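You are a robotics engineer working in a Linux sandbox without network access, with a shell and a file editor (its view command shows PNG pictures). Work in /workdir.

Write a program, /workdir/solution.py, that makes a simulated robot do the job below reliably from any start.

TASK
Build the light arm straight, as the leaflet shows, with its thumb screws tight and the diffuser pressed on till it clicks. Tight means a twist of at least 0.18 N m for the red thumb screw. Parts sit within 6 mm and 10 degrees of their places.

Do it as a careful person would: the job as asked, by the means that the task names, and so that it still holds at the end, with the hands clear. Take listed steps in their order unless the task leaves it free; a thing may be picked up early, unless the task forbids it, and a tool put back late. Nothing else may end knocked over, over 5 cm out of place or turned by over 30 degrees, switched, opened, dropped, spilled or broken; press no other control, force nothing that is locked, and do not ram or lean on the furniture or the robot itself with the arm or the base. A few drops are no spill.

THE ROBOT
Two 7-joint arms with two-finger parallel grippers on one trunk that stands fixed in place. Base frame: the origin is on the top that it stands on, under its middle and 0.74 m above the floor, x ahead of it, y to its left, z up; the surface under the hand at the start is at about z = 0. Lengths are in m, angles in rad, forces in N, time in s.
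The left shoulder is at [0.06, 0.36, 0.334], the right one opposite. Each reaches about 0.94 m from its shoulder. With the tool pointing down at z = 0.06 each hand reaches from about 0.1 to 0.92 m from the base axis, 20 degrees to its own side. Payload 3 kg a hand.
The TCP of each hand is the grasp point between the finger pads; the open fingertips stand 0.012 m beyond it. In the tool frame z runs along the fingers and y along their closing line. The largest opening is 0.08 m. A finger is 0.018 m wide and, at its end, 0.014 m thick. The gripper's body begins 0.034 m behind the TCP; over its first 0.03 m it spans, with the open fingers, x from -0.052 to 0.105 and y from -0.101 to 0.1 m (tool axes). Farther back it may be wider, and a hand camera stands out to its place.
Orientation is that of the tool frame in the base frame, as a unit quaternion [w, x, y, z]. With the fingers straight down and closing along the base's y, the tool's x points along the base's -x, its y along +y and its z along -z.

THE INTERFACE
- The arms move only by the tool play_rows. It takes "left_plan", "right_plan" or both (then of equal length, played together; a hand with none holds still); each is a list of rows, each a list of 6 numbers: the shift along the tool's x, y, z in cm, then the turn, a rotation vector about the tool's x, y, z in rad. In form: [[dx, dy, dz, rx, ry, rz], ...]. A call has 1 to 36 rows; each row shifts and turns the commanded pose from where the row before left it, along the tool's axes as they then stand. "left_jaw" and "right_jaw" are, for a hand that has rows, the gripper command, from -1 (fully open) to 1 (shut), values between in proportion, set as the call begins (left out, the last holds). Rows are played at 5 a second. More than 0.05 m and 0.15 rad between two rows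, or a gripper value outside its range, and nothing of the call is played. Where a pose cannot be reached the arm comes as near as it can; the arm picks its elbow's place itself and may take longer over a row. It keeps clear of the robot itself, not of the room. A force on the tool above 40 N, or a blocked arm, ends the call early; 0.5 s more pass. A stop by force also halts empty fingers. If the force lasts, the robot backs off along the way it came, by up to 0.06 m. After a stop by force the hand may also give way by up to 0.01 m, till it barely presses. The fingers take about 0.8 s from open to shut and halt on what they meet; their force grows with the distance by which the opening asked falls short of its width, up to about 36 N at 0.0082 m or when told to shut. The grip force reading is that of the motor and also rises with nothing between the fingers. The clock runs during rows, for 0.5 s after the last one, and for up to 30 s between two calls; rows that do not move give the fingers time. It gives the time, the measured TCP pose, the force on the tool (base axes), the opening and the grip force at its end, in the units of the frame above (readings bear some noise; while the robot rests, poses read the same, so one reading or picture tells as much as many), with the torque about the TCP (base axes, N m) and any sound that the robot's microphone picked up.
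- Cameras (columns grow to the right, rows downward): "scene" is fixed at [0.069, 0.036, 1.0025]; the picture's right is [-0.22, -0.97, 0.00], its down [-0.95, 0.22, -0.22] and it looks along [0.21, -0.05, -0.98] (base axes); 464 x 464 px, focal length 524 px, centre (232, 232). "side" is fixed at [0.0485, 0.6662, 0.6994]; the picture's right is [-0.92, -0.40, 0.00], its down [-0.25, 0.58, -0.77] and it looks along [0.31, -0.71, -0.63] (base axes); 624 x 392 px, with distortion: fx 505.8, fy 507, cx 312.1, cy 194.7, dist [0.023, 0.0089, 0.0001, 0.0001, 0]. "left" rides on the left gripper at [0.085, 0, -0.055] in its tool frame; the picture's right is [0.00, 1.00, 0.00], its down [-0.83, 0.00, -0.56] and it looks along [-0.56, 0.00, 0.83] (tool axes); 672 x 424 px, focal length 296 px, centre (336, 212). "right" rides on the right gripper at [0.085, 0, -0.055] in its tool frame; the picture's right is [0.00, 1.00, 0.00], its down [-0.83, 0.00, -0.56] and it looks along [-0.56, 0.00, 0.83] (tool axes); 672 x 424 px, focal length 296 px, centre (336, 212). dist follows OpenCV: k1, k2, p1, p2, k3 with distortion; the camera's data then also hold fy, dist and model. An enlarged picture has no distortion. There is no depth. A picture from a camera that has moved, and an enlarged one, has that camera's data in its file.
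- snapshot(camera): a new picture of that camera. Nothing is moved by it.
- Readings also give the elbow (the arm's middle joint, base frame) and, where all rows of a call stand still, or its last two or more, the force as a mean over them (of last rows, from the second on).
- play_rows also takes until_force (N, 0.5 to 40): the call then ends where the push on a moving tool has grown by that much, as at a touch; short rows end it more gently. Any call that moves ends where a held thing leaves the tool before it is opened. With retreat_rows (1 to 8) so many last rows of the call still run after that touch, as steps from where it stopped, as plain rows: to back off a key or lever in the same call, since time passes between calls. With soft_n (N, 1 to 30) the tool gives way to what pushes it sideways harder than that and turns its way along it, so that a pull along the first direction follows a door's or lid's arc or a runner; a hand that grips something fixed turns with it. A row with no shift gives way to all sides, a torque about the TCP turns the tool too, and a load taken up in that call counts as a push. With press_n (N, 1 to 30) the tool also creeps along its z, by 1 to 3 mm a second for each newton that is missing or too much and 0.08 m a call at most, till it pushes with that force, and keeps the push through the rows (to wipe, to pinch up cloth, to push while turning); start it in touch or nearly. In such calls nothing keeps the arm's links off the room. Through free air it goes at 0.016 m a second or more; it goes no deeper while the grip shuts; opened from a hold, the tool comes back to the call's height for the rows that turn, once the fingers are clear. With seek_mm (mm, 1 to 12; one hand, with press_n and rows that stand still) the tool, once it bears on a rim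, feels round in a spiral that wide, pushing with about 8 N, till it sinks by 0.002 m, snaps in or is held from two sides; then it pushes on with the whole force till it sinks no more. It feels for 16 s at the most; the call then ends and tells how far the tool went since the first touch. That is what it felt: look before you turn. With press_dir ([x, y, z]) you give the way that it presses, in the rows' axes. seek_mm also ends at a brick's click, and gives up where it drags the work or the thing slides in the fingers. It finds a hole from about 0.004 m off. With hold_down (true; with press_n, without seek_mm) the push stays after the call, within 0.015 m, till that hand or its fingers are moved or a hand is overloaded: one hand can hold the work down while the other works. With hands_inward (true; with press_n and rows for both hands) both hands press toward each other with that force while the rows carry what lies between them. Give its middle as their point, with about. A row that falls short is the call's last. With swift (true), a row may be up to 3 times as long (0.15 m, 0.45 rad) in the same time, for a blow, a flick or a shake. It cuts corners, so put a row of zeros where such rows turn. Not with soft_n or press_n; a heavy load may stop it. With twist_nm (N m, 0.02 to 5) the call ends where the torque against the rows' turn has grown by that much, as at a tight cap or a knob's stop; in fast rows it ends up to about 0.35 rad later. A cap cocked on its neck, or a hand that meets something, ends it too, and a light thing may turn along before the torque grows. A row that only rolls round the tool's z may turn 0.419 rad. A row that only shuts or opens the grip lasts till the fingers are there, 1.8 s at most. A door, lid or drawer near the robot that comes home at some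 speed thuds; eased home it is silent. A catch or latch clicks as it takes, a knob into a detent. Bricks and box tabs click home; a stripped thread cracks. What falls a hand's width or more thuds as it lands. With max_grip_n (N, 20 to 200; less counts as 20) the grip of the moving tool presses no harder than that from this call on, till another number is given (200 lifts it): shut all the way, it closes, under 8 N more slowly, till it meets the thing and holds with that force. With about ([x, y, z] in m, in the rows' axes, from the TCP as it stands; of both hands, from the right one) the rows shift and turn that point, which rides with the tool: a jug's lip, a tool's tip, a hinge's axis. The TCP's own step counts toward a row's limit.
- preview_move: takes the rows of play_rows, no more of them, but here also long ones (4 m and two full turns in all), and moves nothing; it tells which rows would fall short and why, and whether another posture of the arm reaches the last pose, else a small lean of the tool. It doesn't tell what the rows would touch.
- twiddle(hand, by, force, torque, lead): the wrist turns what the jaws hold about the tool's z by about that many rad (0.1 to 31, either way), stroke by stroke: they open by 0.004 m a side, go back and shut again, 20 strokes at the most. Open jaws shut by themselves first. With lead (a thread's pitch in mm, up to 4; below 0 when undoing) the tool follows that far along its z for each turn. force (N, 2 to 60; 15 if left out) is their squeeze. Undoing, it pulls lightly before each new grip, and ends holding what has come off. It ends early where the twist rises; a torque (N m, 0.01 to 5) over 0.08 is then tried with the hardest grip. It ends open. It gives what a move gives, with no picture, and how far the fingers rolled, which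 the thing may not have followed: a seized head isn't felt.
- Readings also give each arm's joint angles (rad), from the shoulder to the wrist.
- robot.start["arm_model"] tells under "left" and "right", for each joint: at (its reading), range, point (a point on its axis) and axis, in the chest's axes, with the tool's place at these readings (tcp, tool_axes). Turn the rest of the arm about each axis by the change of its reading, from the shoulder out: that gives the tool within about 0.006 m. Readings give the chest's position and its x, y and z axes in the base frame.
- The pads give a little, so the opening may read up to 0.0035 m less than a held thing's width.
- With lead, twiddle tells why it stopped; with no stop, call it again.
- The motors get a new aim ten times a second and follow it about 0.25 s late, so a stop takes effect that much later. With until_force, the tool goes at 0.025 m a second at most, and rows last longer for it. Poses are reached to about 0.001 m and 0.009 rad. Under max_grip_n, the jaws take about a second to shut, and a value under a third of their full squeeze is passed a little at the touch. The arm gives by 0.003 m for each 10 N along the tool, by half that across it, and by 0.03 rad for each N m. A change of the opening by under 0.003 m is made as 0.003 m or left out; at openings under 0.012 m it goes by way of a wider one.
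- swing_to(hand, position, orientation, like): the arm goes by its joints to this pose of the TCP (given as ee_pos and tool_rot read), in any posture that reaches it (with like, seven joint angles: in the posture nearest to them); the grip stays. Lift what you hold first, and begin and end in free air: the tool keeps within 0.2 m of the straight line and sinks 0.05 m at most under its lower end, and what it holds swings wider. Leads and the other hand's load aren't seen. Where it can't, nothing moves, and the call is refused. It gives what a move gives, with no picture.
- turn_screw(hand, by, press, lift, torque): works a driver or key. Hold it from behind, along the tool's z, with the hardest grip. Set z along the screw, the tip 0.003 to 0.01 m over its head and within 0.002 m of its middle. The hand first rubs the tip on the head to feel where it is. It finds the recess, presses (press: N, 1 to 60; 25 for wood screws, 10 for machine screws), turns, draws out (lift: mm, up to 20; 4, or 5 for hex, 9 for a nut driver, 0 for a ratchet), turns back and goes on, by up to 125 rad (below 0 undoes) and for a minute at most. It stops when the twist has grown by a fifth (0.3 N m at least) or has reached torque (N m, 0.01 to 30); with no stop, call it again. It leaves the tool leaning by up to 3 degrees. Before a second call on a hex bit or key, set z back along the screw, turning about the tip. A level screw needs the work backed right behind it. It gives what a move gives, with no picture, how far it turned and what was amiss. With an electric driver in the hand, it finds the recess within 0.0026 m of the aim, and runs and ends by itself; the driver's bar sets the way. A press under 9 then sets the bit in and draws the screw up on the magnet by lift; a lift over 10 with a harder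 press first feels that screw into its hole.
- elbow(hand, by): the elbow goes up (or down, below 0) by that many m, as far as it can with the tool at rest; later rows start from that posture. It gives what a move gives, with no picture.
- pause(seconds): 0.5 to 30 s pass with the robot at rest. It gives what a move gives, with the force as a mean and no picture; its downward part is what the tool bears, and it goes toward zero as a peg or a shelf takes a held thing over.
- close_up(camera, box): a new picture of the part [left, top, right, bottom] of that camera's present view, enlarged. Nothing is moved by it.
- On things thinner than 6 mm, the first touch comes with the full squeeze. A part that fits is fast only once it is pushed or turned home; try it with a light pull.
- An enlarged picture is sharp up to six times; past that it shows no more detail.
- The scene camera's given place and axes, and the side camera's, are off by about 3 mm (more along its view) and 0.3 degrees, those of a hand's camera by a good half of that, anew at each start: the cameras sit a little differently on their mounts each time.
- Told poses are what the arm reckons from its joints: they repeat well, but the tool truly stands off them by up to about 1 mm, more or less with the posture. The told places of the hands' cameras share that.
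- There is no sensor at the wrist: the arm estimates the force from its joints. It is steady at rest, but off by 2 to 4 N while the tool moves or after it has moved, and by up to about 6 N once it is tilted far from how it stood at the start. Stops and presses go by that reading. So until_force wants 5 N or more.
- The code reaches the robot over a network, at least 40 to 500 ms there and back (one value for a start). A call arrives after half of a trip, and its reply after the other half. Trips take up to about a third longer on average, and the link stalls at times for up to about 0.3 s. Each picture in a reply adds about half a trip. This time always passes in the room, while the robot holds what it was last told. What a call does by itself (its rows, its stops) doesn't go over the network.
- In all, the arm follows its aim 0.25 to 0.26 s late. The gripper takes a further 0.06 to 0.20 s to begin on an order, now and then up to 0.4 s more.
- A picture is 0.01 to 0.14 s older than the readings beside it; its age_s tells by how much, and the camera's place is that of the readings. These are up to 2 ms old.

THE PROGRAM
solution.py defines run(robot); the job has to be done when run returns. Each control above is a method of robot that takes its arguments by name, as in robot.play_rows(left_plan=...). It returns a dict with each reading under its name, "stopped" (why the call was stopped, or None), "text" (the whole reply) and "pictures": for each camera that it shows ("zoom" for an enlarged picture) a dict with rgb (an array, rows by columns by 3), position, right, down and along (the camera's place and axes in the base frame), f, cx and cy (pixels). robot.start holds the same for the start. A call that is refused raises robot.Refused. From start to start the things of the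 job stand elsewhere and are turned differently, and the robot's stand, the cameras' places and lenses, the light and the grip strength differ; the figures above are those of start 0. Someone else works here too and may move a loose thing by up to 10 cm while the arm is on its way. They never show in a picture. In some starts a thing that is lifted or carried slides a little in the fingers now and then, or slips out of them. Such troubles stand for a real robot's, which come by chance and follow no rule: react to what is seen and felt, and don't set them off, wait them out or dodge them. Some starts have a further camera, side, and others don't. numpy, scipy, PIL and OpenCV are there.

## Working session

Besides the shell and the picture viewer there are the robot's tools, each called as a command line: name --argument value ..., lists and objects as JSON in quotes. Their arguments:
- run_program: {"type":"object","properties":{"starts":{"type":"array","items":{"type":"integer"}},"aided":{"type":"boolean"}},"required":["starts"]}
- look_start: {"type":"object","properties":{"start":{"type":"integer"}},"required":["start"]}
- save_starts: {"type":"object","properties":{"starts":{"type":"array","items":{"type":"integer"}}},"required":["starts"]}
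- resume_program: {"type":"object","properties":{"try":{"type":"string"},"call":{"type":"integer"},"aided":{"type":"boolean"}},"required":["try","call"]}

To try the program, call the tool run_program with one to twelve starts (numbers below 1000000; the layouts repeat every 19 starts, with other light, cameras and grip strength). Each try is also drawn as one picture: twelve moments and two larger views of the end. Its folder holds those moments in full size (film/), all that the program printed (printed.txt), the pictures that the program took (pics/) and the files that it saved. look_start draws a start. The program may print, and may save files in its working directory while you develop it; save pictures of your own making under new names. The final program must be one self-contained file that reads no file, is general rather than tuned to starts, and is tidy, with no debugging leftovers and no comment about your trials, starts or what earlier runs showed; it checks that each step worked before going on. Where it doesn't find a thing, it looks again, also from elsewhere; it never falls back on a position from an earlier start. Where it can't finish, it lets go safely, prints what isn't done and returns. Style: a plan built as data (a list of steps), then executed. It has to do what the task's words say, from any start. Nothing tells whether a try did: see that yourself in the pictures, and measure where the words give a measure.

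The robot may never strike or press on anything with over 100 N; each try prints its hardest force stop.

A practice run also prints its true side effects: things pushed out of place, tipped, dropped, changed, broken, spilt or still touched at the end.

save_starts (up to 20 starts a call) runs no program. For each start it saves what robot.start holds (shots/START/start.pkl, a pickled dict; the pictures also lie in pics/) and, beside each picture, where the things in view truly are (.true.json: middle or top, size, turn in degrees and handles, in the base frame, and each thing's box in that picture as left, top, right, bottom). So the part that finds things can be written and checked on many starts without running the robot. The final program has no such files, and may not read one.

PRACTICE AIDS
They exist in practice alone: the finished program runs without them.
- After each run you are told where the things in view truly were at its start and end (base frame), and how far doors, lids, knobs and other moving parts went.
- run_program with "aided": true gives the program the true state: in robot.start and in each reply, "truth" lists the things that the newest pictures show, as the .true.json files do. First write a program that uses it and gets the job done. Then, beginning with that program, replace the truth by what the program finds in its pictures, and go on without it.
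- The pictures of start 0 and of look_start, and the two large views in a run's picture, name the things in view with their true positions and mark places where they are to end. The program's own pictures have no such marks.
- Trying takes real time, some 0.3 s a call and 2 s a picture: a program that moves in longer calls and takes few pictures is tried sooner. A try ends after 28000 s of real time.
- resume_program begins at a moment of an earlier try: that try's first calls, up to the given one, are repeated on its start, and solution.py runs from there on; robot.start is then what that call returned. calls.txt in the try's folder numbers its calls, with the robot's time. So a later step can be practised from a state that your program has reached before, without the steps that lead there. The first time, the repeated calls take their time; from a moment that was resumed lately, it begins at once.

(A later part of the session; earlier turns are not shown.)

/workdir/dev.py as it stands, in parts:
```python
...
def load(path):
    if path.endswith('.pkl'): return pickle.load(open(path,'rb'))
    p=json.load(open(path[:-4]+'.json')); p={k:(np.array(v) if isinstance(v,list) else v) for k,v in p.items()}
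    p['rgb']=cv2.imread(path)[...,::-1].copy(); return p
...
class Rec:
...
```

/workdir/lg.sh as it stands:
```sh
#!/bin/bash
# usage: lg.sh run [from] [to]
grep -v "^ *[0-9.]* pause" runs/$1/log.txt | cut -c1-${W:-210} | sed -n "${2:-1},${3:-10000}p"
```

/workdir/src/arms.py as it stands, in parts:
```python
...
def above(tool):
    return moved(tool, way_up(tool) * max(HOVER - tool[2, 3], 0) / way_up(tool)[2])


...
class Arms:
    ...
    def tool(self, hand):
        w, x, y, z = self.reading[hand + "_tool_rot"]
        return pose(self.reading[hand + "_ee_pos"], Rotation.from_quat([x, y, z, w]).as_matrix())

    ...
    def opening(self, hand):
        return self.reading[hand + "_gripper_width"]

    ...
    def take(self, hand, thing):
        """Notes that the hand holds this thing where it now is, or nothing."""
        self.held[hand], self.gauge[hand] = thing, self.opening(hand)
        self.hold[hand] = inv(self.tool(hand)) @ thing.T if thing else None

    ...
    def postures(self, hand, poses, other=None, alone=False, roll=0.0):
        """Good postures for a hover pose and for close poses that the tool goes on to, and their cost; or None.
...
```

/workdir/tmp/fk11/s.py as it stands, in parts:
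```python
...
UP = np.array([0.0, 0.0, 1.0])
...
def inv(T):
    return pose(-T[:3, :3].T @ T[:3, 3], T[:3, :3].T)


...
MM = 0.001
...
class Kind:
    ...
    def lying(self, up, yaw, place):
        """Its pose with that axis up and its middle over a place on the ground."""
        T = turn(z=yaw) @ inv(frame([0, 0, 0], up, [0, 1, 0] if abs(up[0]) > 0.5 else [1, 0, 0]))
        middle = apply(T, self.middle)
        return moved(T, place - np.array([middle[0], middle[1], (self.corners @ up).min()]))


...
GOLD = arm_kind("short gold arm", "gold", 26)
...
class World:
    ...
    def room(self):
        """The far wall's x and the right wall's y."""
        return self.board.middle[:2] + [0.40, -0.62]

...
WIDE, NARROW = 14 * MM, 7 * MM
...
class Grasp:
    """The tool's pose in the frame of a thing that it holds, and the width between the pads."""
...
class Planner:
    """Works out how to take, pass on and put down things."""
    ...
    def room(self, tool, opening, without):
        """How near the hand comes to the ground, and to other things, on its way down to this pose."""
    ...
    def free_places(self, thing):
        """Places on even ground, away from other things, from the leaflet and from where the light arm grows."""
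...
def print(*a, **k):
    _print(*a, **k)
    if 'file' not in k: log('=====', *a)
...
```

run_program --starts '[38,39,44,46,49,50,52,53,54,55,56]'

```text
start 38: the program ran to its end; ended at 1139 s after 490 calls; force stops 0; side effects: none; picture: runs/022_start38/film.png
truly, at the start (base frame, m): long blue arm middle [0.274, 0.22, 0.017], turned -30.0 degrees; short gold arm middle [0.283, -0.009, 0.017], turned 69.0 degrees; video lamp middle [0.238, 0.126, 0.018], turned 36.0 degrees; red thumb screw middle [0.42, 0.087, 0.021], turned 48.0 degrees; red thumb screw middle [0.509, -0.037, 0.013], turned -15.0 degrees; red thumb screw middle [0.263, -0.123, 0.021], turned -157.0 degrees; white diffuser middle [0.301, -0.199, 0.016], turned -71.0 degrees; screw holder middle [0.433, -0.05, 0.019], turned -90.0 degrees; light arm leaflet middle [0.628, 0.018, 0.133], turned -90.0 degrees; hand grip middle [0.365, 0.146, 0.019], turned -90.0 degrees; light arm board middle [0.345, 0.03, 0.008], turned -90.0 degrees
truly, at the end (base frame, m): long blue arm middle [0.364, 0.053, 0.017], turned -90.0 degrees; short gold arm middle [0.364, -0.013, 0.017], turned -91.0 degrees; video lamp middle [0.364, -0.066, 0.018], turned -90.0 degrees; red thumb screw middle [0.365, 0.094, 0.031], turned -139.0 degrees; red thumb screw middle [0.364, -0.039, 0.031], turned -163.0 degrees; red thumb screw middle [0.364, 0.013, 0.031], turned 109.0 degrees; white diffuser middle [0.364, -0.079, 0.03], turned -56.0 degrees; hand grip middle [0.365, 0.146, 0.019], turned -90.0 degrees
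Done: find the board and the hand grip
Done: slide the long blue arm into the grip
Done: stand the first thumb screw in its joint
Done: tighten the first thumb screw
Done: slide the short gold arm into the blue one
Done: stand the second thumb screw in its joint
Done: tighten the second thumb screw
Done: slide the lamp into the gold arm
Done: stand the third thumb screw in its joint
Done: tighten the third thumb screw
Done: set the diffuser on the lamp
Done: press the diffuser on till it clicks

start 39: the program ran to its end; ended at 1287 s after 573 calls; force stops 0; side effects: none; picture: runs/022_start39/film.png
truly, at the start (base frame, m): long blue arm middle [0.265, 0.077, 0.017], turned 138.0 degrees; short gold arm middle [0.283, -0.073, 0.017], turned 160.0 degrees; video lamp middle [0.459, -0.192, 0.018], turned 106.0 degrees; red thumb screw middle [0.455, 0.036, 0.013], turned 83.0 degrees; red thumb screw middle [0.39, -0.049, 0.02], turned -22.0 degrees; red thumb screw middle [0.447, -0.3, 0.009], turned -4.0 degrees; white diffuser middle [0.345, -0.136, 0.016], turned 102.0 degrees; light arm leaflet middle [0.616, 0.059, 0.133], turned -86.0 degrees; hand grip middle [0.365, 0.146, 0.019], turned -90.0 degrees; screw holder middle [0.433, -0.05, 0.019], turned -90.0 degrees; light arm board middle [0.345, 0.03, 0.008], turned -90.0 degrees
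truly, at the end (base frame, m): long blue arm middle [0.366, 0.052, 0.017], turned -90.0 degrees; short gold arm middle [0.366, -0.014, 0.017], turned -91.0 degrees; video lamp middle [0.365, -0.067, 0.018], turned -91.0 degrees; red thumb screw middle [0.366, 0.012, 0.031], turned -87.0 degrees; red thumb screw middle [0.366, 0.092, 0.031], turned -120.0 degrees; red thumb screw middle [0.365, -0.04, 0.031], turned -122.0 degrees; white diffuser middle [0.364, -0.079, 0.03], turned 66.0 degrees; light arm leaflet middle [0.616, 0.059, 0.133], turned -86.0 degrees; hand grip middle [0.366, 0.144, 0.019], turned -90.0 degrees
Done: find the board and the hand grip
Done: slide the long blue arm into the grip
Trying to stand the first thumb screw in its joint: the left hand did not get hold of the red thumb screw
Trying to stand the first thumb screw in its joint: the right hand met something
Trying to stand the first thumb screw in its joint: the left hand met something
Done: stand the first thumb screw in its joint
Done: tighten the first thumb screw
Done: slide the short gold arm into the blue one
Done: stand the second thumb screw in its joint
Done: tighten the second thumb screw
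Done: slide the lamp into the gold arm
Done: stand the third thumb screw in its joint
Done: tighten the third thumb screw
Done: set the diffuser on the lamp
Done: press the diffuser on till it clicks

start 44: the program ran to its end; ended at 1096 s after 506 calls; force stops 0; side effects: none; picture: runs/022_start44/film.png
truly, at the start (base frame, m): long blue arm middle [0.283, 0.209, 0.017], turned 105.0 degrees; short gold arm middle [0.309, -0.013, 0.017], turned -66.0 degrees; video lamp middle [0.447, -0.159, 0.018], turned 136.0 degrees; red thumb screw middle [0.486, 0.022, 0.012], turned -153.0 degrees; red thumb screw middle [0.404, 0.11, 0.017], turned 149.0 degrees; red thumb screw middle [0.358, -0.18, 0.021], turned 108.0 degrees; white diffuser middle [0.308, -0.201, 0.014], turned -107.0 degrees; hand grip middle [0.365, 0.196, 0.019], turned -90.0 degrees; light arm leaflet middle [0.616, 0.062, 0.133], turned -88.0 degrees; light arm board middle [0.345, 0.08, 0.008], turned -90.0 degrees; screw holder middle [0.433, 0.0, 0.019], turned -90.0 degrees
truly, at the end (base frame, m): long blue arm middle [0.365, 0.104, 0.017], turned -89.0 degrees; short gold arm middle [0.365, 0.037, 0.017], turned -91.0 degrees; video lamp middle [0.365, -0.016, 0.018], turned -90.0 degrees; red thumb screw middle [0.365, 0.011, 0.031], turned -23.0 degrees; red thumb screw middle [0.365, 0.143, 0.031], turned -53.0 degrees; red thumb screw middle [0.366, 0.064, 0.031], turned 50.0 degrees; white diffuser middle [0.365, -0.029, 0.03], turned -76.0 degrees; hand grip middle [0.365, 0.196, 0.019], turned -90.0 degrees; light arm leaflet middle [0.616, 0.062, 0.133], turned -88.0 degrees
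Done: find the board and the hand grip
Done: slide the long blue arm into the grip
Done: stand the first thumb screw in its joint
Done: tighten the first thumb screw
Done: slide the short gold arm into the blue one
Done: stand the second thumb screw in its joint
Done: tighten the second thumb screw
Done: slide the lamp into the gold arm
Done: stand the third thumb screw in its joint
Done: tighten the third thumb screw
Done: set the diffuser on the lamp
Done: press the diffuser on till it clicks

start 46: the program ran to its end; ended at 1234 s after 485 calls; force stops 0; side effects: none; picture: runs/022_start46/film.png
truly, at the start (base frame, m): long blue arm middle [0.2, 0.198, 0.009], turned -85.0 degrees; short gold arm middle [0.334, -0.068, 0.017], turned 161.0 degrees; video lamp middle [0.2, -0.262, 0.014], turned 26.0 degrees; red thumb screw middle [0.432, -0.011, 0.017], turned -140.0 degrees; red thumb screw middle [0.433, -0.15, 0.036], turned -90.0 degrees; red thumb screw middle [0.382, -0.33, 0.013], turned -1.0 degrees; white diffuser middle [0.265, -0.346, 0.015], turned 6.0 degrees; light arm leaflet middle [0.615, -0.076, 0.133], turned -86.0 degrees; screw holder middle [0.433, -0.15, 0.019], turned -90.0 degrees; hand grip middle [0.365, 0.046, 0.019], turned -90.0 degrees; light arm board middle [0.345, -0.07, 0.008], turned -90.0 degrees
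truly, at the end (base frame, m): long blue arm middle [0.362, -0.046, 0.017], turned -90.0 degrees; short gold arm middle [0.363, -0.111, 0.017], turned -89.0 degrees; video lamp middle [0.364, -0.165, 0.018], turned -89.0 degrees; red thumb screw middle [0.362, -0.006, 0.031], turned 59.0 degrees; red thumb screw middle [0.362, -0.086, 0.031], turned -30.0 degrees; red thumb screw middle [0.363, -0.137, 0.031], turned 165.0 degrees; white diffuser middle [0.364, -0.177, 0.03], turned 9.0 degrees; light arm leaflet middle [0.615, -0.076, 0.133], turned -86.0 degrees; screw holder middle [0.432, -0.15, 0.019], turned -90.0 degrees
Done: find the board and the hand grip
Trying to slide the long blue arm into the grip: the left hand did not get hold of the short gold arm
Done: slide the long blue arm into the grip
Done: stand the first thumb screw in its joint
Done: tighten the first thumb screw
Done: slide the short gold arm into the blue one
Done: stand the second thumb screw in its joint
Done: tighten the second thumb screw
Done: slide the lamp into the gold arm
Done: stand the third thumb screw in its joint
Done: tighten the third thumb screw
Done: set the diffuser on the lamp
Done: press the diffuser on till it clicks

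start 49: the program ran to its end; ended at 1292 s after 613 calls; force stops 0; side effects: none; picture: runs/022_start49/film.png
truly, at the start (base frame, m): long blue arm middle [0.194, 0.07, 0.017], turned 10.0 degrees; short gold arm middle [0.274, -0.04, 0.017], turned -76.0 degrees; video lamp middle [0.254, -0.27, 0.01], turned 8.0 degrees; red thumb screw middle [0.395, 0.151, 0.017], turned 83.0 degrees; red thumb screw middle [0.459, 0.01, 0.009], turned -8.0 degrees; red thumb screw middle [0.159, -0.192, 0.009], turned -28.0 degrees; white diffuser middle [0.313, -0.184, 0.016], turned -61.0 degrees; light arm leaflet middle [0.571, 0.043, 0.133], turned -87.0 degrees; screw holder middle [0.383, -0.05, 0.019], turned -90.0 degrees; hand grip middle [0.315, 0.146, 0.019], turned -90.0 degrees; light arm board middle [0.295, 0.03, 0.008], turned -90.0 degrees
truly, at the end (base frame, m): long blue arm middle [0.315, 0.053, 0.017], turned -90.0 degrees; short gold arm middle [0.314, -0.013, 0.017], turned -91.0 degrees; video lamp middle [0.314, -0.066, 0.018], turned -90.0 degrees; red thumb screw middle [0.315, 0.092, 0.031], turned -146.0 degrees; red thumb screw middle [0.315, 0.013, 0.031], turned -21.0 degrees; red thumb screw middle [0.314, -0.039, 0.031], turned -101.0 degrees; white diffuser middle [0.314, -0.079, 0.03], turned 147.0 degrees; light arm leaflet middle [0.571, 0.043, 0.133], turned -87.0 degrees
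Done: find the board and the hand grip
Done: slide the long blue arm into the grip
Done: stand the first thumb screw in its joint
Done: tighten the first thumb screw
Done: slide the short gold arm into the blue one
Done: stand the second thumb screw in its joint
Done: tighten the second thumb screw
Trying to slide the lamp into the gold arm: the left arm finds no way there
Done: slide the lamp into the gold arm
Done: stand the third thumb screw in its joint
Done: tighten the third thumb screw
Done: set the diffuser on the lamp
Done: press the diffuser on till it clicks

start 50: the program ran to its end; ended at 1390 s after 630 calls; force stops 0; side effects: none; picture: runs/022_start50/film.png
truly, at the start (base frame, m): long blue arm middle [0.401, 0.09, 0.017], turned 129.0 degrees; short gold arm middle [0.267, 0.001, 0.017], turned -22.0 degrees; video lamp middle [0.269, -0.296, 0.017], turned -89.0 degrees; red thumb screw middle [0.456, -0.026, 0.009], turned 10.0 degrees; red thumb screw middle [0.445, -0.066, 0.023], turned -22.0 degrees; red thumb screw middle [0.337, -0.323, 0.023], turned -91.0 degrees; white diffuser middle [0.135, -0.217, 0.008], turned -115.0 degrees; light arm leaflet middle [0.565, -0.063, 0.133], turned -90.0 degrees; screw holder middle [0.383, -0.1, 0.019], turned -90.0 degrees; hand grip middle [0.315, 0.096, 0.019], turned -90.0 degrees; light arm board middle [0.295, -0.02, 0.008], turned -90.0 degrees
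truly, at the end (base frame, m): long blue arm middle [0.314, 0.003, 0.017], turned -90.0 degrees; short gold arm middle [0.315, -0.063, 0.017], turned -90.0 degrees; video lamp middle [0.315, -0.116, 0.018], turned -89.0 degrees; red thumb screw middle [0.314, -0.037, 0.031], turned 33.0 degrees; red thumb screw middle [0.314, 0.043, 0.031], turned -115.0 degrees; red thumb screw middle [0.315, -0.089, 0.031], turned 92.0 degrees; white diffuser middle [0.315, -0.129, 0.03], turned -110.0 degrees; light arm leaflet middle [0.565, -0.063, 0.133], turned -90.0 degrees
Done: find the board and the hand grip
Done: slide the long blue arm into the grip
Done: stand the first thumb screw in its joint
Done: tighten the first thumb screw
Trying to slide the short gold arm into the blue one: the left hand did not get hold of the short gold arm
Trying to slide the short gold arm into the blue one: the short gold arm slipped out of the left hand
Done: slide the short gold arm into the blue one
Done: stand the second thumb screw in its joint
Done: tighten the second thumb screw
Done: slide the lamp into the gold arm
Done: stand the third thumb screw in its joint
Done: tighten the third thumb screw
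Done: set the diffuser on the lamp
Done: press the diffuser on till it clicks

start 52: the program ran to its end; ended at 1151 s after 538 calls; force stops 0; side effects: none; picture: runs/022_start52/film.png
truly, at the start (base frame, m): long blue arm middle [0.235, 0.267, 0.017], turned 27.0 degrees; short gold arm middle [0.277, 0.077, 0.017], turned 29.0 degrees; video lamp middle [0.312, -0.2, 0.018], turned -132.0 degrees; red thumb screw middle [0.421, 0.152, 0.017], turned 112.0 degrees; red thumb screw middle [0.358, -0.023, 0.031], turned -126.0 degrees; red thumb screw middle [0.458, -0.301, 0.009], turned -35.0 degrees; white diffuser middle [0.21, -0.057, 0.013], turned 119.0 degrees; light arm leaflet middle [0.612, 0.084, 0.133], turned -85.0 degrees; screw holder middle [0.433, -0.05, 0.019], turned -90.0 degrees; hand grip middle [0.365, 0.146, 0.019], turned -90.0 degrees
truly, at the end (base frame, m): long blue arm middle [0.364, 0.052, 0.017], turned -90.0 degrees; short gold arm middle [0.363, -0.014, 0.017], turned -90.0 degrees; video lamp middle [0.363, -0.067, 0.018], turned -89.0 degrees; red thumb screw middle [0.364, 0.092, 0.031], turned -100.0 degrees; red thumb screw middle [0.364, 0.012, 0.031], turned -51.0 degrees; red thumb screw middle [0.363, -0.04, 0.031], turned -115.0 degrees; white diffuser middle [0.364, -0.079, 0.03], turned 63.0 degrees; light arm leaflet middle [0.612, 0.084, 0.133], turned -85.0 degrees; hand grip middle [0.364, 0.145, 0.019], turned -90.0 degrees
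Done: find the board and the hand grip
Done: slide the long blue arm into the grip
Done: stand the first thumb screw in its joint
Done: tighten the first thumb screw
Trying to slide the short gold arm into the blue one: the left hand did not get hold of the short gold arm
Done: slide the short gold arm into the blue one
Done: stand the second thumb screw in its joint
Done: tighten the second thumb screw
Done: slide the lamp into the gold arm
Done: stand the third thumb screw in its joint
Done: tighten the third thumb screw
Done: set the diffuser on the lamp
Done: press the diffuser on till it clicks

start 53: the program ran to its end; ended at 169 s after 120 calls; force stops 0; side effects: arm short is still touched; picture: runs/022_start53/film.png
truly, at the start (base frame, m): long blue arm middle [0.245, -0.031, 0.017], turned -150.0 degrees; short gold arm middle [0.354, 0.034, 0.017], turned 152.0 degrees; video lamp middle [0.356, -0.057, 0.018], turned 0.0 degrees; red thumb screw middle [0.433, 0.044, 0.036], turned -90.0 degrees; red thumb screw middle [0.408, 0.1, 0.021], turned -124.0 degrees; red thumb screw middle [0.419, -0.189, 0.013], turned -5.0 degrees; white diffuser middle [0.262, 0.102, 0.016], turned 27.0 degrees; light arm leaflet middle [0.59, 0.029, 0.133], turned -89.0 degrees; screw holder middle [0.433, 0.0, 0.019], turned -90.0 degrees; hand grip middle [0.365, 0.196, 0.019], turned -90.0 degrees; light arm board middle [0.345, 0.08, 0.008], turned -90.0 degrees
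truly, at the end (base frame, m): long blue arm middle [0.245, -0.031, 0.017], turned -150.0 degrees; short gold arm middle [0.541, -0.381, 0.344], turned 0.0 degrees; video lamp middle [0.356, -0.057, 0.018], turned 0.0 degrees; red thumb screw middle [0.433, 0.044, 0.036], turned -90.0 degrees; red thumb screw middle [0.27, 0.194, 0.02], turned -135.0 degrees; red thumb screw middle [0.419, -0.189, 0.013], turned -5.0 degrees; white diffuser middle [0.262, 0.102, 0.016], turned 27.0 degrees; hand grip middle [0.365, 0.196, 0.019], turned -90.0 degrees
Done: find the board and the hand grip
Trying to slide the long blue arm into the grip: there is no free place for the short gold arm
Trying to slide the long blue arm into the grip: there is no free place for the short gold arm
Trying to slide the long blue arm into the grip: there is no free place for the short gold arm
Trying to slide the long blue arm into the grip: there is no free place for the short gold arm
Trying to slide the long blue arm into the grip: there is no free place for the short gold arm
Trying to slide the long blue arm into the grip: there is no free place for the short gold arm
Trying to slide the long blue arm into the grip: there is no free place for the short gold arm
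Trying to slide the long blue arm into the grip: there is no free place for the short gold arm
Trying to slide the long blue arm into the grip: there is no free place for the short gold arm
Trying to slide the long blue arm into the grip: there is no free place for the short gold arm
Trying to slide the long blue arm into the grip: there is no free place for the short gold arm
Trying to slide the long blue arm into the grip: there is no free place for the short gold arm
Trying to take the hands clear: there is no free place for the short gold arm
Trying to take the hands clear: there is no free place for the short gold arm
Trying to take the hands clear: there is no free place for the short gold arm
Not done: slide the long blue arm into the grip
Not done: stand the first thumb screw in its joint
Not done: tighten the first thumb screw
Not done: slide the short gold arm into the blue one
Not done: stand the second thumb screw in its joint
Not done: tighten the second thumb screw
Not done: slide the lamp into the gold arm
Not done: stand the third thumb screw in its joint
Not done: tighten the third thumb screw
Not done: set the diffuser on the lamp
Not done: press the diffuser on till it clicks

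start 54: the program ran to its end; ended at 1275 s after 570 calls; force stops 1, the hardest at 40 N; side effects: none; picture: runs/022_start54/film.png
truly, at the start (base frame, m): long blue arm middle [0.211, 0.147, 0.017], turned -81.0 degrees; short gold arm middle [0.236, 0.035, 0.017], turned 26.0 degrees; video lamp middle [0.235, -0.079, 0.018], turned 47.0 degrees; red thumb screw middle [0.352, 0.137, 0.021], turned 91.0 degrees; red thumb screw middle [0.432, 0.068, 0.013], turned 33.0 degrees; red thumb screw middle [0.141, -0.238, 0.012], turned -58.0 degrees; white diffuser middle [0.136, -0.066, 0.008], turned -50.0 degrees; light arm leaflet middle [0.557, 0.121, 0.133], turned -88.0 degrees; screw holder middle [0.383, 0.0, 0.019], turned -90.0 degrees; hand grip middle [0.315, 0.196, 0.019], turned -90.0 degrees
truly, at the end (base frame, m): long blue arm middle [0.313, 0.103, 0.017], turned -90.0 degrees; short gold arm middle [0.314, 0.037, 0.017], turned -89.0 degrees; video lamp middle [0.315, -0.017, 0.018], turned -90.0 degrees; red thumb screw middle [0.313, 0.063, 0.031], turned 22.0 degrees; red thumb screw middle [0.313, 0.143, 0.031], turned -68.0 degrees; red thumb screw middle [0.314, 0.011, 0.031], turned -162.0 degrees; white diffuser middle [0.315, -0.029, 0.03], turned 100.0 degrees; light arm leaflet middle [0.557, 0.121, 0.133], turned -88.0 degrees; hand grip middle [0.313, 0.195, 0.019], turned -90.0 degrees
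Done: find the board and the hand grip
Done: slide the long blue arm into the grip
Done: stand the first thumb screw in its joint
Done: tighten the first thumb screw
Done: slide the short gold arm into the blue one
Done: stand the second thumb screw in its joint
Done: tighten the second thumb screw
Done: slide the lamp into the gold arm
Done: stand the third thumb screw in its joint
Done: tighten the third thumb screw
Trying to set the diffuser on the lamp: the left hand met something
Done: set the diffuser on the lamp
Done: press the diffuser on till it clicks

start 55: the program ran to its end; ended at 1398 s after 574 calls; force stops 0; side effects: none; picture: runs/022_start55/film.png
truly, at the start (base frame, m): long blue arm middle [0.3, 0.26, 0.017], turned 165.0 degrees; short gold arm middle [0.328, 0.013, 0.017], turned -70.0 degrees; video lamp middle [0.159, -0.255, 0.01], turned 87.0 degrees; red thumb screw middle [0.426, 0.035, 0.021], turned -111.0 degrees; red thumb screw middle [0.423, 0.096, 0.021], turned 144.0 degrees; red thumb screw middle [0.195, -0.171, 0.013], turned -161.0 degrees; white diffuser middle [0.285, -0.226, 0.016], turned -87.0 degrees; light arm leaflet middle [0.607, 0.058, 0.133], turned -84.0 degrees; screw holder middle [0.433, -0.05, 0.019], turned -90.0 degrees; hand grip middle [0.365, 0.146, 0.019], turned -90.0 degrees; light arm board middle [0.345, 0.03, 0.008], turned -90.0 degrees
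truly, at the end (base frame, m): long blue arm middle [0.366, 0.053, 0.017], turned -90.0 degrees; short gold arm middle [0.366, -0.013, 0.017], turned -90.0 degrees; video lamp middle [0.366, -0.066, 0.018], turned -90.0 degrees; red thumb screw middle [0.366, 0.013, 0.031], turned 140.0 degrees; red thumb screw middle [0.366, 0.093, 0.031], turned -73.0 degrees; red thumb screw middle [0.366, -0.039, 0.031], turned 45.0 degrees; white diffuser middle [0.366, -0.079, 0.03], turned 152.0 degrees; light arm leaflet middle [0.607, 0.058, 0.133], turned -84.0 degrees; hand grip middle [0.366, 0.145, 0.019], turned -90.0 degrees
Done: find the board and the hand grip
Done: slide the long blue arm into the grip
Done: stand the first thumb screw in its joint
Done: tighten the first thumb screw
Done: slide the short gold arm into the blue one
Done: stand the second thumb screw in its joint
Done: tighten the second thumb screw
Done: slide the lamp into the gold arm
Done: stand the third thumb screw in its joint
Done: tighten the third thumb screw
Done: set the diffuser on the lamp
Done: press the diffuser on till it clicks

start 56: the program ran to its end; ended at 1557 s after 735 calls; force stops 0; side effects: none; picture: runs/022_start56/film.png
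truly, at the start (base frame, m): long blue arm middle [0.189, 0.22, 0.017], turned 34.0 degrees; short gold arm middle [0.288, 0.047, 0.017], turned 100.0 degrees; video lamp middle [0.17, 0.125, 0.018], turned -36.0 degrees; red thumb screw middle [0.406, 0.192, 0.013], turned 81.0 degrees; red thumb screw middle [0.433, 0.146, 0.012], turned -15.0 degrees; red thumb screw middle [0.345, -0.248, 0.013], turned 47.0 degrees; white diffuser middle [0.162, -0.157, 0.013], turned -109.0 degrees; light arm leaflet middle [0.557, 0.077, 0.133], turned -90.0 degrees; screw holder middle [0.383, 0.0, 0.019], turned -90.0 degrees; hand grip middle [0.315, 0.196, 0.019], turned -90.0 degrees; light arm board middle [0.295, 0.08, 0.008], turned -90.0 degrees
truly, at the end (base frame, m): long blue arm middle [0.317, 0.102, 0.017], turned -90.0 degrees; short gold arm middle [0.316, 0.036, 0.017], turned -90.0 degrees; video lamp middle [0.316, -0.017, 0.018], turned -91.0 degrees; red thumb screw middle [0.317, 0.143, 0.031], turned 16.0 degrees; red thumb screw middle [0.317, 0.062, 0.031], turned 108.0 degrees; red thumb screw middle [0.316, 0.01, 0.031], turned -4.0 degrees; white diffuser middle [0.315, -0.03, 0.03], turned 12.0 degrees; light arm leaflet middle [0.557, 0.077, 0.133], turned -90.0 degrees; hand grip middle [0.317, 0.195, 0.019], turned -90.0 degrees
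Done: find the board and the hand grip
Trying to slide the long blue arm into the grip: the right arm finds no way there
Trying to slide the long blue arm into the grip: the right arm finds no way there
Done: slide the long blue arm into the grip
Done: stand the first thumb screw in its joint
Done: tighten the first thumb screw
Trying to slide the short gold arm into the blue one: the left hand did not get hold of the short gold arm
Trying to slide the short gold arm into the blue one: the short gold arm is no longer where it was
Done: slide the short gold arm into the blue one
Done: stand the second thumb screw in its joint
Done: tighten the second thumb screw
Done: slide the lamp into the gold arm
Done: stand the third thumb screw in its joint
Done: tighten the third thumb screw
Done: set the diffuser on the lamp
Done: press the diffuser on till it clicks
```

```bash
cd /workdir; W=220 ./lg.sh 022_start53 | grep -v "identify\|head pan" | head -90; cat dev.py
```

```text
     1.0 play_rows left {'left_plan': 2} -> [532.3 366.9 350.1] F[-0.2, -0.6, -0.2] w 0.0801 gf 0  (0.7s)
     1.8 play_rows right {'right_plan': 1} -> [564.5 -92.8 349.7] F[-0.6, 1.0, -0.1] w 0.0801 gf 0  (0.6s)
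     2.6 play_rows left {'left_plan': 1, 'left_jaw': -1.0} -> [532.3 366.9 349.8] F[-0.2, -0.5, -0.4] w 0.0801 gf 0  (0.5s)
     4.2 swing_to left {} -> [419.8 389.9 330.1] F[1.6, 0.8, -1.4] w 0.0801 gf 0 q[-0.07 -0.58 -0.01  2.64 -0.01  1.08 -0.07] (1.0s)
  view 1 left f 405
     7.8 swing_to left {} -> [539.6 390.8 350. ] F[-1.0, 0.6, -0.9] w 0.0801 gf 0 q[ 0.01 -0.22 -0.07  2.26 -0.02  1.09 -0.05] (1.5s)
CALIBRATED left [ 0.03 -1.24  1.24] [ 0.  0. -0.] [0.1s cpu]
     8.6 play_rows right {'right_plan': 1, 'right_jaw': -1.0} -> [564.5 -92.7 349.8] F[-0.8, 0.3, 0.0] w 0.0801 gf 0  (0.5s)
    10.7 swing_to right {} -> [ 419.8 -379.9  330.2] F[0.7, 0.6, 1.5] w 0.0801 gf 0 q[-0.04 -0.59 -0.02  2.64 -0.01  1.08 -0.05] (1.4s)
  view 2 right f 404
    14.3 swing_to right {} -> [ 540.3 -380.3  349.9] F[-1.2, -0.4, 1.0] w 0.0801 gf 0 q[-0.03 -0.22 -0.01  2.26 -0.    1.09 -0.04] (1.4s)
CALIBRATED right [ 1.67  1.37 -2.03] [-2.7  0.   1.9] [0.1s cpu]
  view 3 scene f 538
    20.4 swing_to left {} -> [351.2 201.2 115.3] F[-1.8, -1.0, -1.0] w 0.0801 gf 0 q[-0.37 -0.21  1.    2.92  0.49  0.38  0.16] (3.1s)
  view 4 left f 757
GRIP [364.74 142.93   8.29] yaw -90.03 up [0.001 0.    1.   ] leaflet [493.35  27.16   0.01] yaw 0.69 up [-0. -0.  1.] scene error [-7.38 -1.32 -0.02] yaw -0.19 up [ 0. -0.  1.] [0.5s cpu]
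===== Done: find the board and the hand grip
SURVEY
    24.5 swing_to left {} -> [540.5 390.2 350.2] F[1.1, -1.1, 0.5] w 0.0801 gf 0 q[-0.16 -0.21  0.09  2.26  0.02  1.09 -0.08] (2.0s)
  view 5 scene f 701
  view 6 scene f 757
SURVEYED thumb [432.  43.  36.]; thumb [407.  99.  20.]; thumb [ 417. -189.   14.]; blue [244. -31.  19.]; gold [354.  33.  17.]; lamp [356. -58.  18.]; diffuser [262. 101.  22.] [3.9s cpu]
INSPECT red thumb screw [425.58  87.03  20.71] yaw -125.55 up [ 0.881 -0.472  0.028]
    34.2 swing_to right {} -> [485.5 -67.8 245. ] F[0.9, -0.8, 1.0] w 0.0801 gf 0 q[ 0.33  0.07  0.27  2.21 -0.01  0.97 -1.05] (2.5s)
    35.9 swing_to right {} -> [462.9  -1.5 192.1] F[0.9, -0.4, 2.4] w 0.0801 gf 0 q[ 0.61  0.22  0.14  2.15 -0.12  0.89 -1.67] (1.3s)
    37.3 swing_to right {} -> [447.2  98.5 120.1] F[-0.4, -0.3, 1.0] w 0.0801 gf 0 q[ 0.65  0.47  0.22  2.03 -0.15  0.66 -2.18] (1.2s)
  view 7 right f 1215
  view 8 right f 1047
INSPECTED [2.0s cpu]
PICKING red thumb screw aside: right tool [406.6 100.8  25. ] z [ 0.02 -0.01 -1.  ] y [-0.55 -0.84  0.  ] lean 1 open 24 cost 0.30 | grasp [  4.   -0.5 -24. ] z [-0.99  0.13  0.  ] w 10.0 [0.2s cpu]
    43.2 swing_to right {} -> [406.9 100.2 115.3] F[1.3, 0.0, 0.6] w 0.0801 gf 0 q[ 0.74  0.42  0.19  2.13 -0.17  0.61 -1.51] (2.3s)
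    44.7 play_rows right {'right_plan': 1, 'right_jaw': 0.4} -> [406.8 100.2 115.1] F[1.2, 0.1, 0.5] w 0.0238 gf 0  (1.2s)
  view 9 right f 1282
REFIT True red thumb screw share 0.96 (1) [426.04  87.34  21.59] yaw -134.71 up [ 0.991 -0.131  0.025] moved [-0.57 -0.03  0.02] 0.7deg [0.2s cpu]
    46.9 play_rows right {'right_plan': 1} -> [406.8 100.3 115.1] F[1.3, 0.0, 0.3] w 0.0238 gf 0  (0.8s)
    51.3 play_rows right {'right_plan': 4, 'until_force': 10} -> [406.4 100.1  25.2] F[0.5, 0.7, 2.9] w 0.0238 gf 0  (3.6s)
    52.3 play_rows right {'right_plan': 2} -> [406.5 100.3  24.7] F[-0.3, -0.1, 1.5] w 0.0238 gf 0  (0.8s)
    53.3 play_rows right {'right_plan': 2} -> [405.9 100.7  24.8] F[0.5, 0.1, 1.1] w 0.0238 gf 0  (0.9s)
    54.5 play_rows right {'right_plan': 1, 'right_jaw': 1.0, 'max_grip_n': 200} -> [405.9 100.8  24.7] F[0.6, 0.1, 1.4] w 0.0084 gf 45  (1.7s)
    56.8 play_rows right {'right_plan': 8} -> [405.8 100.9 114.9] F[0.6, 0.1, -1.6] w 0.0084 gf 45  (3.6s)
  view 10 right f 687
HELD True red thumb screw share 0.90 (1) [425.67  86.87 111.42] yaw -126.78 up [ 0.98  -0.199  0.012] moved [-0.12 -0.71  0.42] 4.1deg hold [24.3   0.58  3.94] axis [ 1.    -0.003  0.016] [0.2s cpu]
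ASIDE right tool [269.2 196.8  24.2] z [ 0.01 -0.01 -1.  ] y [-0.71 -0.7   0.  ] lean 1 open 23 cost 0.36 | grasp [  3.4  -1.4 -24.4] z [-0.98  0.2   0.02] w 8.9 [0.6s cpu]
    60.3 swing_to right {} -> [268.5 196.2 114.7] F[0.7, 0.5, 1.1] w 0.0084 gf 45 q[ 0.97  0.47  0.25  2.05 -0.21  0.66 -1.  ] (3.2s)
  view 11 right f 687
HELD True red thumb screw share 0.93 (1) [286.05 179.17 111.87] yaw -136.03 up [ 0.982 -0.188  0.006] moved [-0.22  0.25 -0.22] 1.1deg hold [23.96  0.22  4.06] axis [ 1.    -0.019  0.012] [0.1s cpu]
    62.5 play_rows right {'right_plan': 1} -> [269.3 195.6 115.5] F[0.2, -0.1, -0.3] w 0.0084 gf 44  (1.1s)
    67.9 play_rows right {'right_plan': 24, 'until_force': 8} -> [268.8 195.2  24.8] F[0.3, 0.7, 3.3] w 0.0084 gf 45  (7.5s)
    68.9 play_rows right {'right_plan': 1, 'right_jaw': 0.4275} -> [269.3 195.3  23.7] F[-0.3, 0.8, 2.0] w 0.0224 gf 0  (1.2s)
    71.2 play_rows right {'right_plan': 8} -> [268.9 194.8 116. ] F[0.4, 1.5, -0.9] w 0.0224 gf 0  (1.5s)
INSPECT short gold arm [353.75  32.94   7.95] yaw -28.18 up [0. 0. 1.]
    73.6 swing_to right {} -> [ 564.8 -216.3  353.5] F[0.0, 0.9, -0.8] w 0.0224 gf 0 q[ 0.29 -0.09  0.01  2.13 -0.08  1.09 -0.24] (1.8s)
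    75.6 swing_to right {} -> [ 539.9 -379.   350.4] F[0.8, -0.1, 0.2] w 0.0224 gf 0 q[-0.01 -0.22 -0.03  2.27 -0.01  1.09 -0.03] (1.6s)
    78.1 swing_to left {} -> [373.8  67.2 120.1] F[-1.0, 2.1, -1.2] w 0.0801 gf 0 q[ 0.47  0.08  0.27  2.64 -0.04  0.43 -1.31] (1.7s)
  view 12 left f 1346
INSPECTED [1.3s cpu]
PICKING short gold arm aside: right tool [354.   34.9  22.7] z [ 0. -0. -1.] y [-0.47 -0.88  0.  ] lean 0 open 29 cost 0.41 | grasp [ 0.   0.  14.8] z [ 0.  0. -1.] w 15.4 [0.1s cpu]
    83.0 swing_to left {} -> [540.2 390.6 349.8] F[1.9, 0.2, -0.7] w 0.0801 gf 0 q[ 0.03 -0.21 -0.09  2.26 -0.02  1.09 -0.05] (2.7s)
    86.1 swing_to right {} -> [431.    2.  209.6] F[-0.6, 0.9, 0.5] w 0.0224 gf 0 q[ 0.43  0.07  0.34  2.34  0.03  0.69 -1.16] (1.9s)
    87.6 swing_to right {} -> [354.5  35.  115.3] F[1.5, -0.4, 0.3] w 0.0224 gf 0 q[ 0.69  0.24  0.22  2.42 -0.12  0.49 -1.64] (1.0s)
    88.7 play_rows right {'right_plan': 1, 'right_jaw': 0.2649999999999999} -> [354.6  34.7 115. ] F[1.4, -0.1, 0.6] w 0.0294 gf 0  (0.6s)
  view 13 right f 1006
REFIT True short gold arm share 0.93 (1) [353.56  33.89   8.07] yaw 152.28 up [-0.006 -0.016  1.   ] moved [-0.56 -1.08  0.09] 1.0deg [0.1s cpu]
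    90.8 play_rows right {'right_plan': 1} -> [353.6  31.8 115. ] F[0.2, 2.4, 1.1] w 0.0294 gf 0  (0.5s)
    95.1 play_rows right {'right_plan': 4, 'until_force': 10} -> [353.7  33.2  23.2] F[0.6, -0.9, 2.1] w 0.0294 gf 0  (2.5s)
    96.1 play_rows right {'right_plan': 2} -> [353.7  33.1  23.7] F[1.0, -0.1, 2.1] w 0.0294 gf 0  (0.8s)
    97.1 play_rows right {'right_plan': 2} -> [353.6  33.1  23.2] F[0.3, -0.5, 1.0] w 0.0294 gf 0  (0.7s)
    98.1 play_rows right {'right_plan': 2} -> [353.4  33.6  22.8] F[-0.2, 0.1, 0.2] w 0.0294 gf 0  (0.7s)
    99.1 play_rows right {'right_plan': 1, 'right_jaw': 1.0, 'max_grip_n': 200} -> [353.4  33.6  22.8] F[-0.3, 0.0, 0.4] w 0.0150 gf 45  (1.1s)
   101.5 play_rows right {'right_plan': 8} -> [353.1  32.1 115.4] F[-0.3, 0.3, -1.1] w 0.0150 gf 45  (3.2s)
  view 14 right f 621
HELD True short gold arm share 0.87 (1) [352.72  31.32 101.56] yaw 152.45 up [ 0.004 -0.018  1.   ] moved [-0.49 -1.19  0.91] 0.6deg hold [ 0.05  1.23 13.83] axis [ 0.008  0.005 -1.   ] [0.1s cpu]
ASIDE None [1.2s cpu]
===== Trying to slide the long blue arm into the grip: there is no free place for the short gold arm
SURVEY
   106.7 swing_to right {} -> [ 560.9 -283.9  344. ] F[-0.7, 1.4, -0.5] w 0.0150 gf 45 q[ 0.09 -0.2   0.06  2.3   0.03  0.91 -0.32] (5.5s)
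   107.8 swing_to right {} -> [ 540.3 -380.7  350.3] F[0.7, 1.3, -0.1] w 0.0150 gf 45 q[-0.03 -0.22 -0.01  2.26 -0.01  1.09 -0.04] (1.9s)
  view 15 scene f 701
  view 16 scene f 757
SURVEYED gold [ 540. -379.  345.]; thumb [432.  43.  36.]; thumb [270. 192.  19.]; thumb [ 417. -189.   14.]; blue [245. -32.  18.]; lamp [356. -57.  18.]; diffuser [262. 101.  21.] [2.1s cpu]
ASIDE None [1.3s cpu]
===== Trying to slide the long blue arm into the grip: there is no free place for the short gold arm
SURVEY
  view 17 scene f 701
  view 18 scene f 757
SURVEYED gold [ 540. -379.  345.]; thumb [432.  43.  36.]; thumb [270. 192.  19.]; thumb [ 417. -189.   14.]; blue [245. -31.  18.]; lamp [356. -57.  18.]; diffuser [261. 101.  20.] [2.1s cpu]
ASIDE None [1.2s cpu]
===== Trying to slide the long blue arm into the grip: there is no free place for the short gold arm
SURVEY
  view 19 scene f 701
import pickle,json,glob,os,sys,time
for f in ('head','kin','shapes','vision','world','arms','eyes','grasps','job'):
    if os.path.exists(f'/workdir/src/{f}.py'): exec(compile(open(f'/workdir/src/{f}.py').read(),f'/workdir/src/{f}.py','exec'))
np.set_printoptions(precision=4,suppress=True,linewidth=170)
def load(path):
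    if path.endswith('.pkl'): return pickle.load(open(path,'rb'))
    p=json.load(open(path[:-4]+'.json')); p={k:(np.array(v) if isinstance(v,list) else v) for k,v in p.items()}
    p['rgb']=cv2.imread(path)[...,::-1].copy(); return p
def proj(pic,P):
    d=np.asarray(P,float)-pic['position']; z=d@pic['along']
    return np.stack([pic['cx']+pic['f']*(d@pic['right'])/z, pic['cy']+pic['f']*(d@pic['down'])/z],-1),z
def tile(ims,cols,name,scale=1):
    if scale!=1: ims=[cv2.resize(i,None,fx=scale,fy=scale,interpolation=cv2.INTER_AREA) for i in ims]
    h=max(i.shape[0] for i in ims); w=max(i.shape[1] for i in ims)
    W=np.zeros((h*((len(ims)+cols-1)//cols),w*cols,3),np.uint8)
    for k,im in enumerate(ims): W[k//cols*h:k//cols*h+im.shape[0],k%cols*w:k%cols*w+im.shape[1]]=im
    cv2.imwrite(f'/workdir/tmp/{name}.png',W[...,::-1])
def wire(im,pic,solids,col=(0,255,0)):
    for s,T in solids:
        uv,z=proj(pic,apply(T,s.corners))
        if z.min()<0.005: continue
        cv2.polylines(im,[np.round((cv2.convexHull(uv.astype(np.float32))-0.5)*16).astype(np.int32)],True,col,1,cv2.LINE_AA,4)
    return im
def mkview(pic,grey=(140,145,140)): return View(pic,camera_pose(pic),grey)
def show(view,items,hiders=(),k=1,text=None):
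    im=np.clip(view.rgb*145,0,255).astype(np.uint8)
    if k!=1: im=cv2.resize(im,None,fx=k,fy=k,interpolation=cv2.INTER_CUBIC)
    for kind,T in items:
        hd=in_the_way(view,kind,T,hiders); e=outline_errors(view,exposed(view,kind,T,hd),T,hd,3)
        if not e: continue
        P,n,off,st=e; uv=(view.project(P)+0.5)*k-0.5
        for p,o,s in zip(uv,off,st):
            c=(255,0,255) if s<0.15 else (0,255,0) if abs(o)<1.3 else (255,255,0)
            cv2.circle(im,tuple(np.round(p*16).astype(int)),14,c,-1,cv2.LINE_AA,4)
    if text: cv2.putText(im,text,(3,16),0,0.55,(255,255,0),1,cv2.LINE_AA)
    return im
def desc(T):
    return '%s yaw %.2f up %s'%(np.round(T[:3,3]*1000,2),np.degrees(yaw_of(T)),np.round(np.degrees(np.arcsin(np.clip(T[2,:2],-1,1))),2))
KINDS={k.name:k for k in (BLUE,GOLD,LAMP,SCREW,DIFFUSER,GRIP)}
class Rec:
    def __init__(s,run,n):
        d=pickle.load(open(f'/workdir/runs/{run}/v{n:03d}.pkl','rb')); s.d=d
        pic=dict(d['picture']); pic['rgb']=cv2.imdecode(pic['rgb'],1); s.pic=pic
        s.view=View(pic,d['camera'],d['grey']); s.name=d['name']
        w=s.world=World()
        if d['board'] is not None: w.set_board(d['board'])
        if d['leaflet'] is not None: w.leaflet=Thing(LEAFLET,d['leaflet'])
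        w.built=[Thing(KINDS[k],T) for k,T in d['built']]; w.loose=[Thing(KINDS[k],T) for k,T in d['loose']]
        for t,k in zip(w.built,d.get('knobs',())):
            if k: t.kind=Kind(t.kind.name,{'red':[Solid(c) for c in k],**t.kind.layers},plug=t.kind.plug,fork=t.kind.fork)
        class R: start=d['reading']
        s.arms=Arms(R,w); s.tool=s.arms.tool(s.name) if s.name!='scene' else None
```

```bash
cd /workdir; cat > tmp/t.py <<'E'
exec(open('/workdir/dev.py').read())
r=Rec('022_start53',14); w=r.world; a=r.arms
g=[t for t in w.loose if t.kind is GOLD][0]; g.T=pickle.load(open('runs/022_start53/f014.pkl','rb'))['T']; a.take('right',g)
p=Planner(a,w); pl=p.free_places(g); print(np.array(pl))
grasp=Grasp(inv(a.hold['right']),a.opening('right')+0.5*MM)
up=-grasp.tool[:3,2]; print(up)
for place in pl[:6]:
  for yaw in np.arange(8)*np.pi/4:
    T=GOLD.lying(UP,yaw,place); tool=T@grasp.tool
    print(place,round(yaw,2),np.round(p.room(tool,grasp.width+WIDE,[g]),4),np.round(p.room(tool,grasp.width+NARROW,[g]),4), a.postures('right',[above(tool),tool],alone=True) is not None)
E
python3 tmp/t.py
```

```text
[[ 0.27  -0.12   0.008]
 [ 0.285 -0.24   0.   ]
 [ 0.33  -0.24   0.   ]
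 [ 0.255 -0.27   0.   ]
 [ 0.36  -0.27   0.   ]
 [ 0.3   -0.285  0.   ]
 [ 0.27   0.285  0.008]
 [ 0.3   -0.15   0.008]
 [ 0.27  -0.315  0.   ]
 [ 0.33  -0.315  0.   ]
 [ 0.375 -0.315  0.   ]
 [ 0.42  -0.315  0.   ]
 [ 0.225 -0.24   0.   ]
 [ 0.18   0.03   0.   ]
 [ 0.225 -0.3    0.   ]
 [ 0.18  -0.135  0.   ]
 [ 0.18   0.165  0.   ]
 [ 0.18  -0.18   0.   ]
 [ 0.195 -0.27   0.   ]
 [ 0.18   0.21   0.   ]
 [ 0.18  -0.225  0.   ]
 [ 0.18   0.255  0.   ]
 [ 0.195 -0.33   0.   ]
 [ 0.18   0.3    0.   ]
 [ 0.18   0.075  0.   ]
 [ 0.18   0.12   0.   ]]
[ 0.0085 -0.0047  1.    ]
[ 0.27  -0.12   0.008] 0.0 [0.0016 0.0242] [0.0016 0.0242] False
[ 0.27  -0.12   0.008] 0.79 [0.0016 0.0288] [0.0016 0.0288] False
[ 0.27  -0.12   0.008] 1.57 [0.0016 0.03  ] [0.0016 0.03  ] False
[ 0.27  -0.12   0.008] 2.36 [0.0016 0.0273] [0.0016 0.0273] False
[ 0.27  -0.12   0.008] 3.14 [0.0016 0.0234] [0.0016 0.0234] False
[ 0.27  -0.12   0.008] 3.93 [0.0016 0.0285] [0.0016 0.0285] False
[ 0.27  -0.12   0.008] 4.71 [0.0016 0.0271] [0.0016 0.0271] False
[ 0.27  -0.12   0.008] 5.5 [0.0016 0.028 ] [0.0016 0.028 ] False
[ 0.285 -0.24   0.   ] 0.0 [0.0016 0.03  ] [0.0016 0.03  ] False
[ 0.285 -0.24   0.   ] 0.79 [0.0016 0.03  ] [0.0016 0.03  ] False
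[ 0.285 -0.24   0.   ] 1.57 [0.0016 0.0296] [0.0016 0.0296] False
[ 0.285 -0.24   0.   ] 2.36 [0.0016 0.03  ] [0.0016 0.03  ] False
[ 0.285 -0.24   0.   ] 3.14 [0.0016 0.03  ] [0.0016 0.03  ] False
[ 0.285 -0.24   0.   ] 3.93 [0.0016 0.03  ] [0.0016 0.03  ] False
[ 0.285 -0.24   0.   ] 4.71 [0.0016 0.03  ] [0.0016 0.03  ] False
[ 0.285 -0.24   0.   ] 5.5 [0.0016 0.03  ] [0.0016 0.03  ] False
[ 0.33 -0.24  0.  ] 0.0 [0.0016 0.03  ] [0.0016 0.03  ] False
[ 0.33 -0.24  0.  ] 0.79 [0.0016 0.03  ] [0.0016 0.03  ] False
[ 0.33 -0.24  0.  ] 1.57 [0.0016 0.0229] [0.0016 0.0229] False
[ 0.33 -0.24  0.  ] 2.36 [0.0016 0.0246] [0.0016 0.0246] False
[ 0.33 -0.24  0.  ] 3.14 [0.0016 0.03  ] [0.0016 0.03  ] False
[ 0.33 -0.24  0.  ] 3.93 [0.0016 0.03  ] [0.0016 0.03  ] False
[ 0.33 -0.24  0.  ] 4.71 [0.0016 0.024 ] [0.0016 0.024 ] False
[ 0.33 -0.24  0.  ] 5.5 [0.0016 0.0247] [0.0016 0.0247] False
[ 0.255 -0.27   0.   ] 0.0 [0.0016 0.03  ] [0.0016 0.03  ] False
[ 0.255 -0.27   0.   ] 0.79 [0.0016 0.03  ] [0.0016 0.03  ] False
[ 0.255 -0.27   0.   ] 1.57 [0.0016 0.0192] [0.0016 0.0192] False
[ 0.255 -0.27   0.   ] 2.36 [0.0016 0.0271] [0.0016 0.0271] False
[ 0.255 -0.27   0.   ] 3.14 [0.0016 0.03  ] [0.0016 0.03  ] False
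[ 0.255 -0.27   0.   ] 3.93 [0.0016 0.03  ] [0.0016 0.03  ] False
[ 0.255 -0.27   0.   ] 4.71 [0.0016 0.0182] [0.0016 0.0182] False
[ 0.255 -0.27   0.   ] 5.5 [0.0016 0.0265] [0.0016 0.0265] False
[ 0.36 -0.27  0.  ] 0.0 [0.0016 0.03  ] [0.0016 0.03  ] False
[ 0.36 -0.27  0.  ] 0.79 [0.0016 0.03  ] [0.0016 0.03  ] False
[ 0.36 -0.27  0.  ] 1.57 [0.0016 0.03  ] [0.0016 0.03  ] False
[ 0.36 -0.27  0.  ] 2.36 [0.0016 0.0214] [0.0016 0.0214] False
[ 0.36 -0.27  0.  ] 3.14 [0.0016 0.03  ] [0.0016 0.03  ] False
[ 0.36 -0.27  0.  ] 3.93 [0.0016 0.03  ] [0.0016 0.03  ] False
[ 0.36 -0.27  0.  ] 4.71 [0.0016 0.03  ] [0.0016 0.03  ] False
[ 0.36 -0.27  0.  ] 5.5 [0.0016 0.0223] [0.0016 0.0223] False
[ 0.3   -0.285  0.   ] 0.0 [0.0016 0.03  ] [0.0016 0.03  ] False
[ 0.3   -0.285  0.   ] 0.79 [0.0016 0.03  ] [0.0016 0.03  ] False
[ 0.3   -0.285  0.   ] 1.57 [0.0016 0.03  ] [0.0016 0.03  ] False
[ 0.3   -0.285  0.   ] 2.36 [0.0016 0.03  ] [0.0016 0.03  ] False
[ 0.3   -0.285  0.   ] 3.14 [0.0016 0.03  ] [0.0016 0.03  ] False
[ 0.3   -0.285  0.   ] 3.93 [0.0016 0.03  ] [0.0016 0.03  ] False
[ 0.3   -0.285  0.   ] 4.71 [0.0016 0.03  ] [0.0016 0.03  ] False
[ 0.3   -0.285  0.   ] 5.5 [0.0016 0.03  ] [0.0016 0.03  ] False
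```

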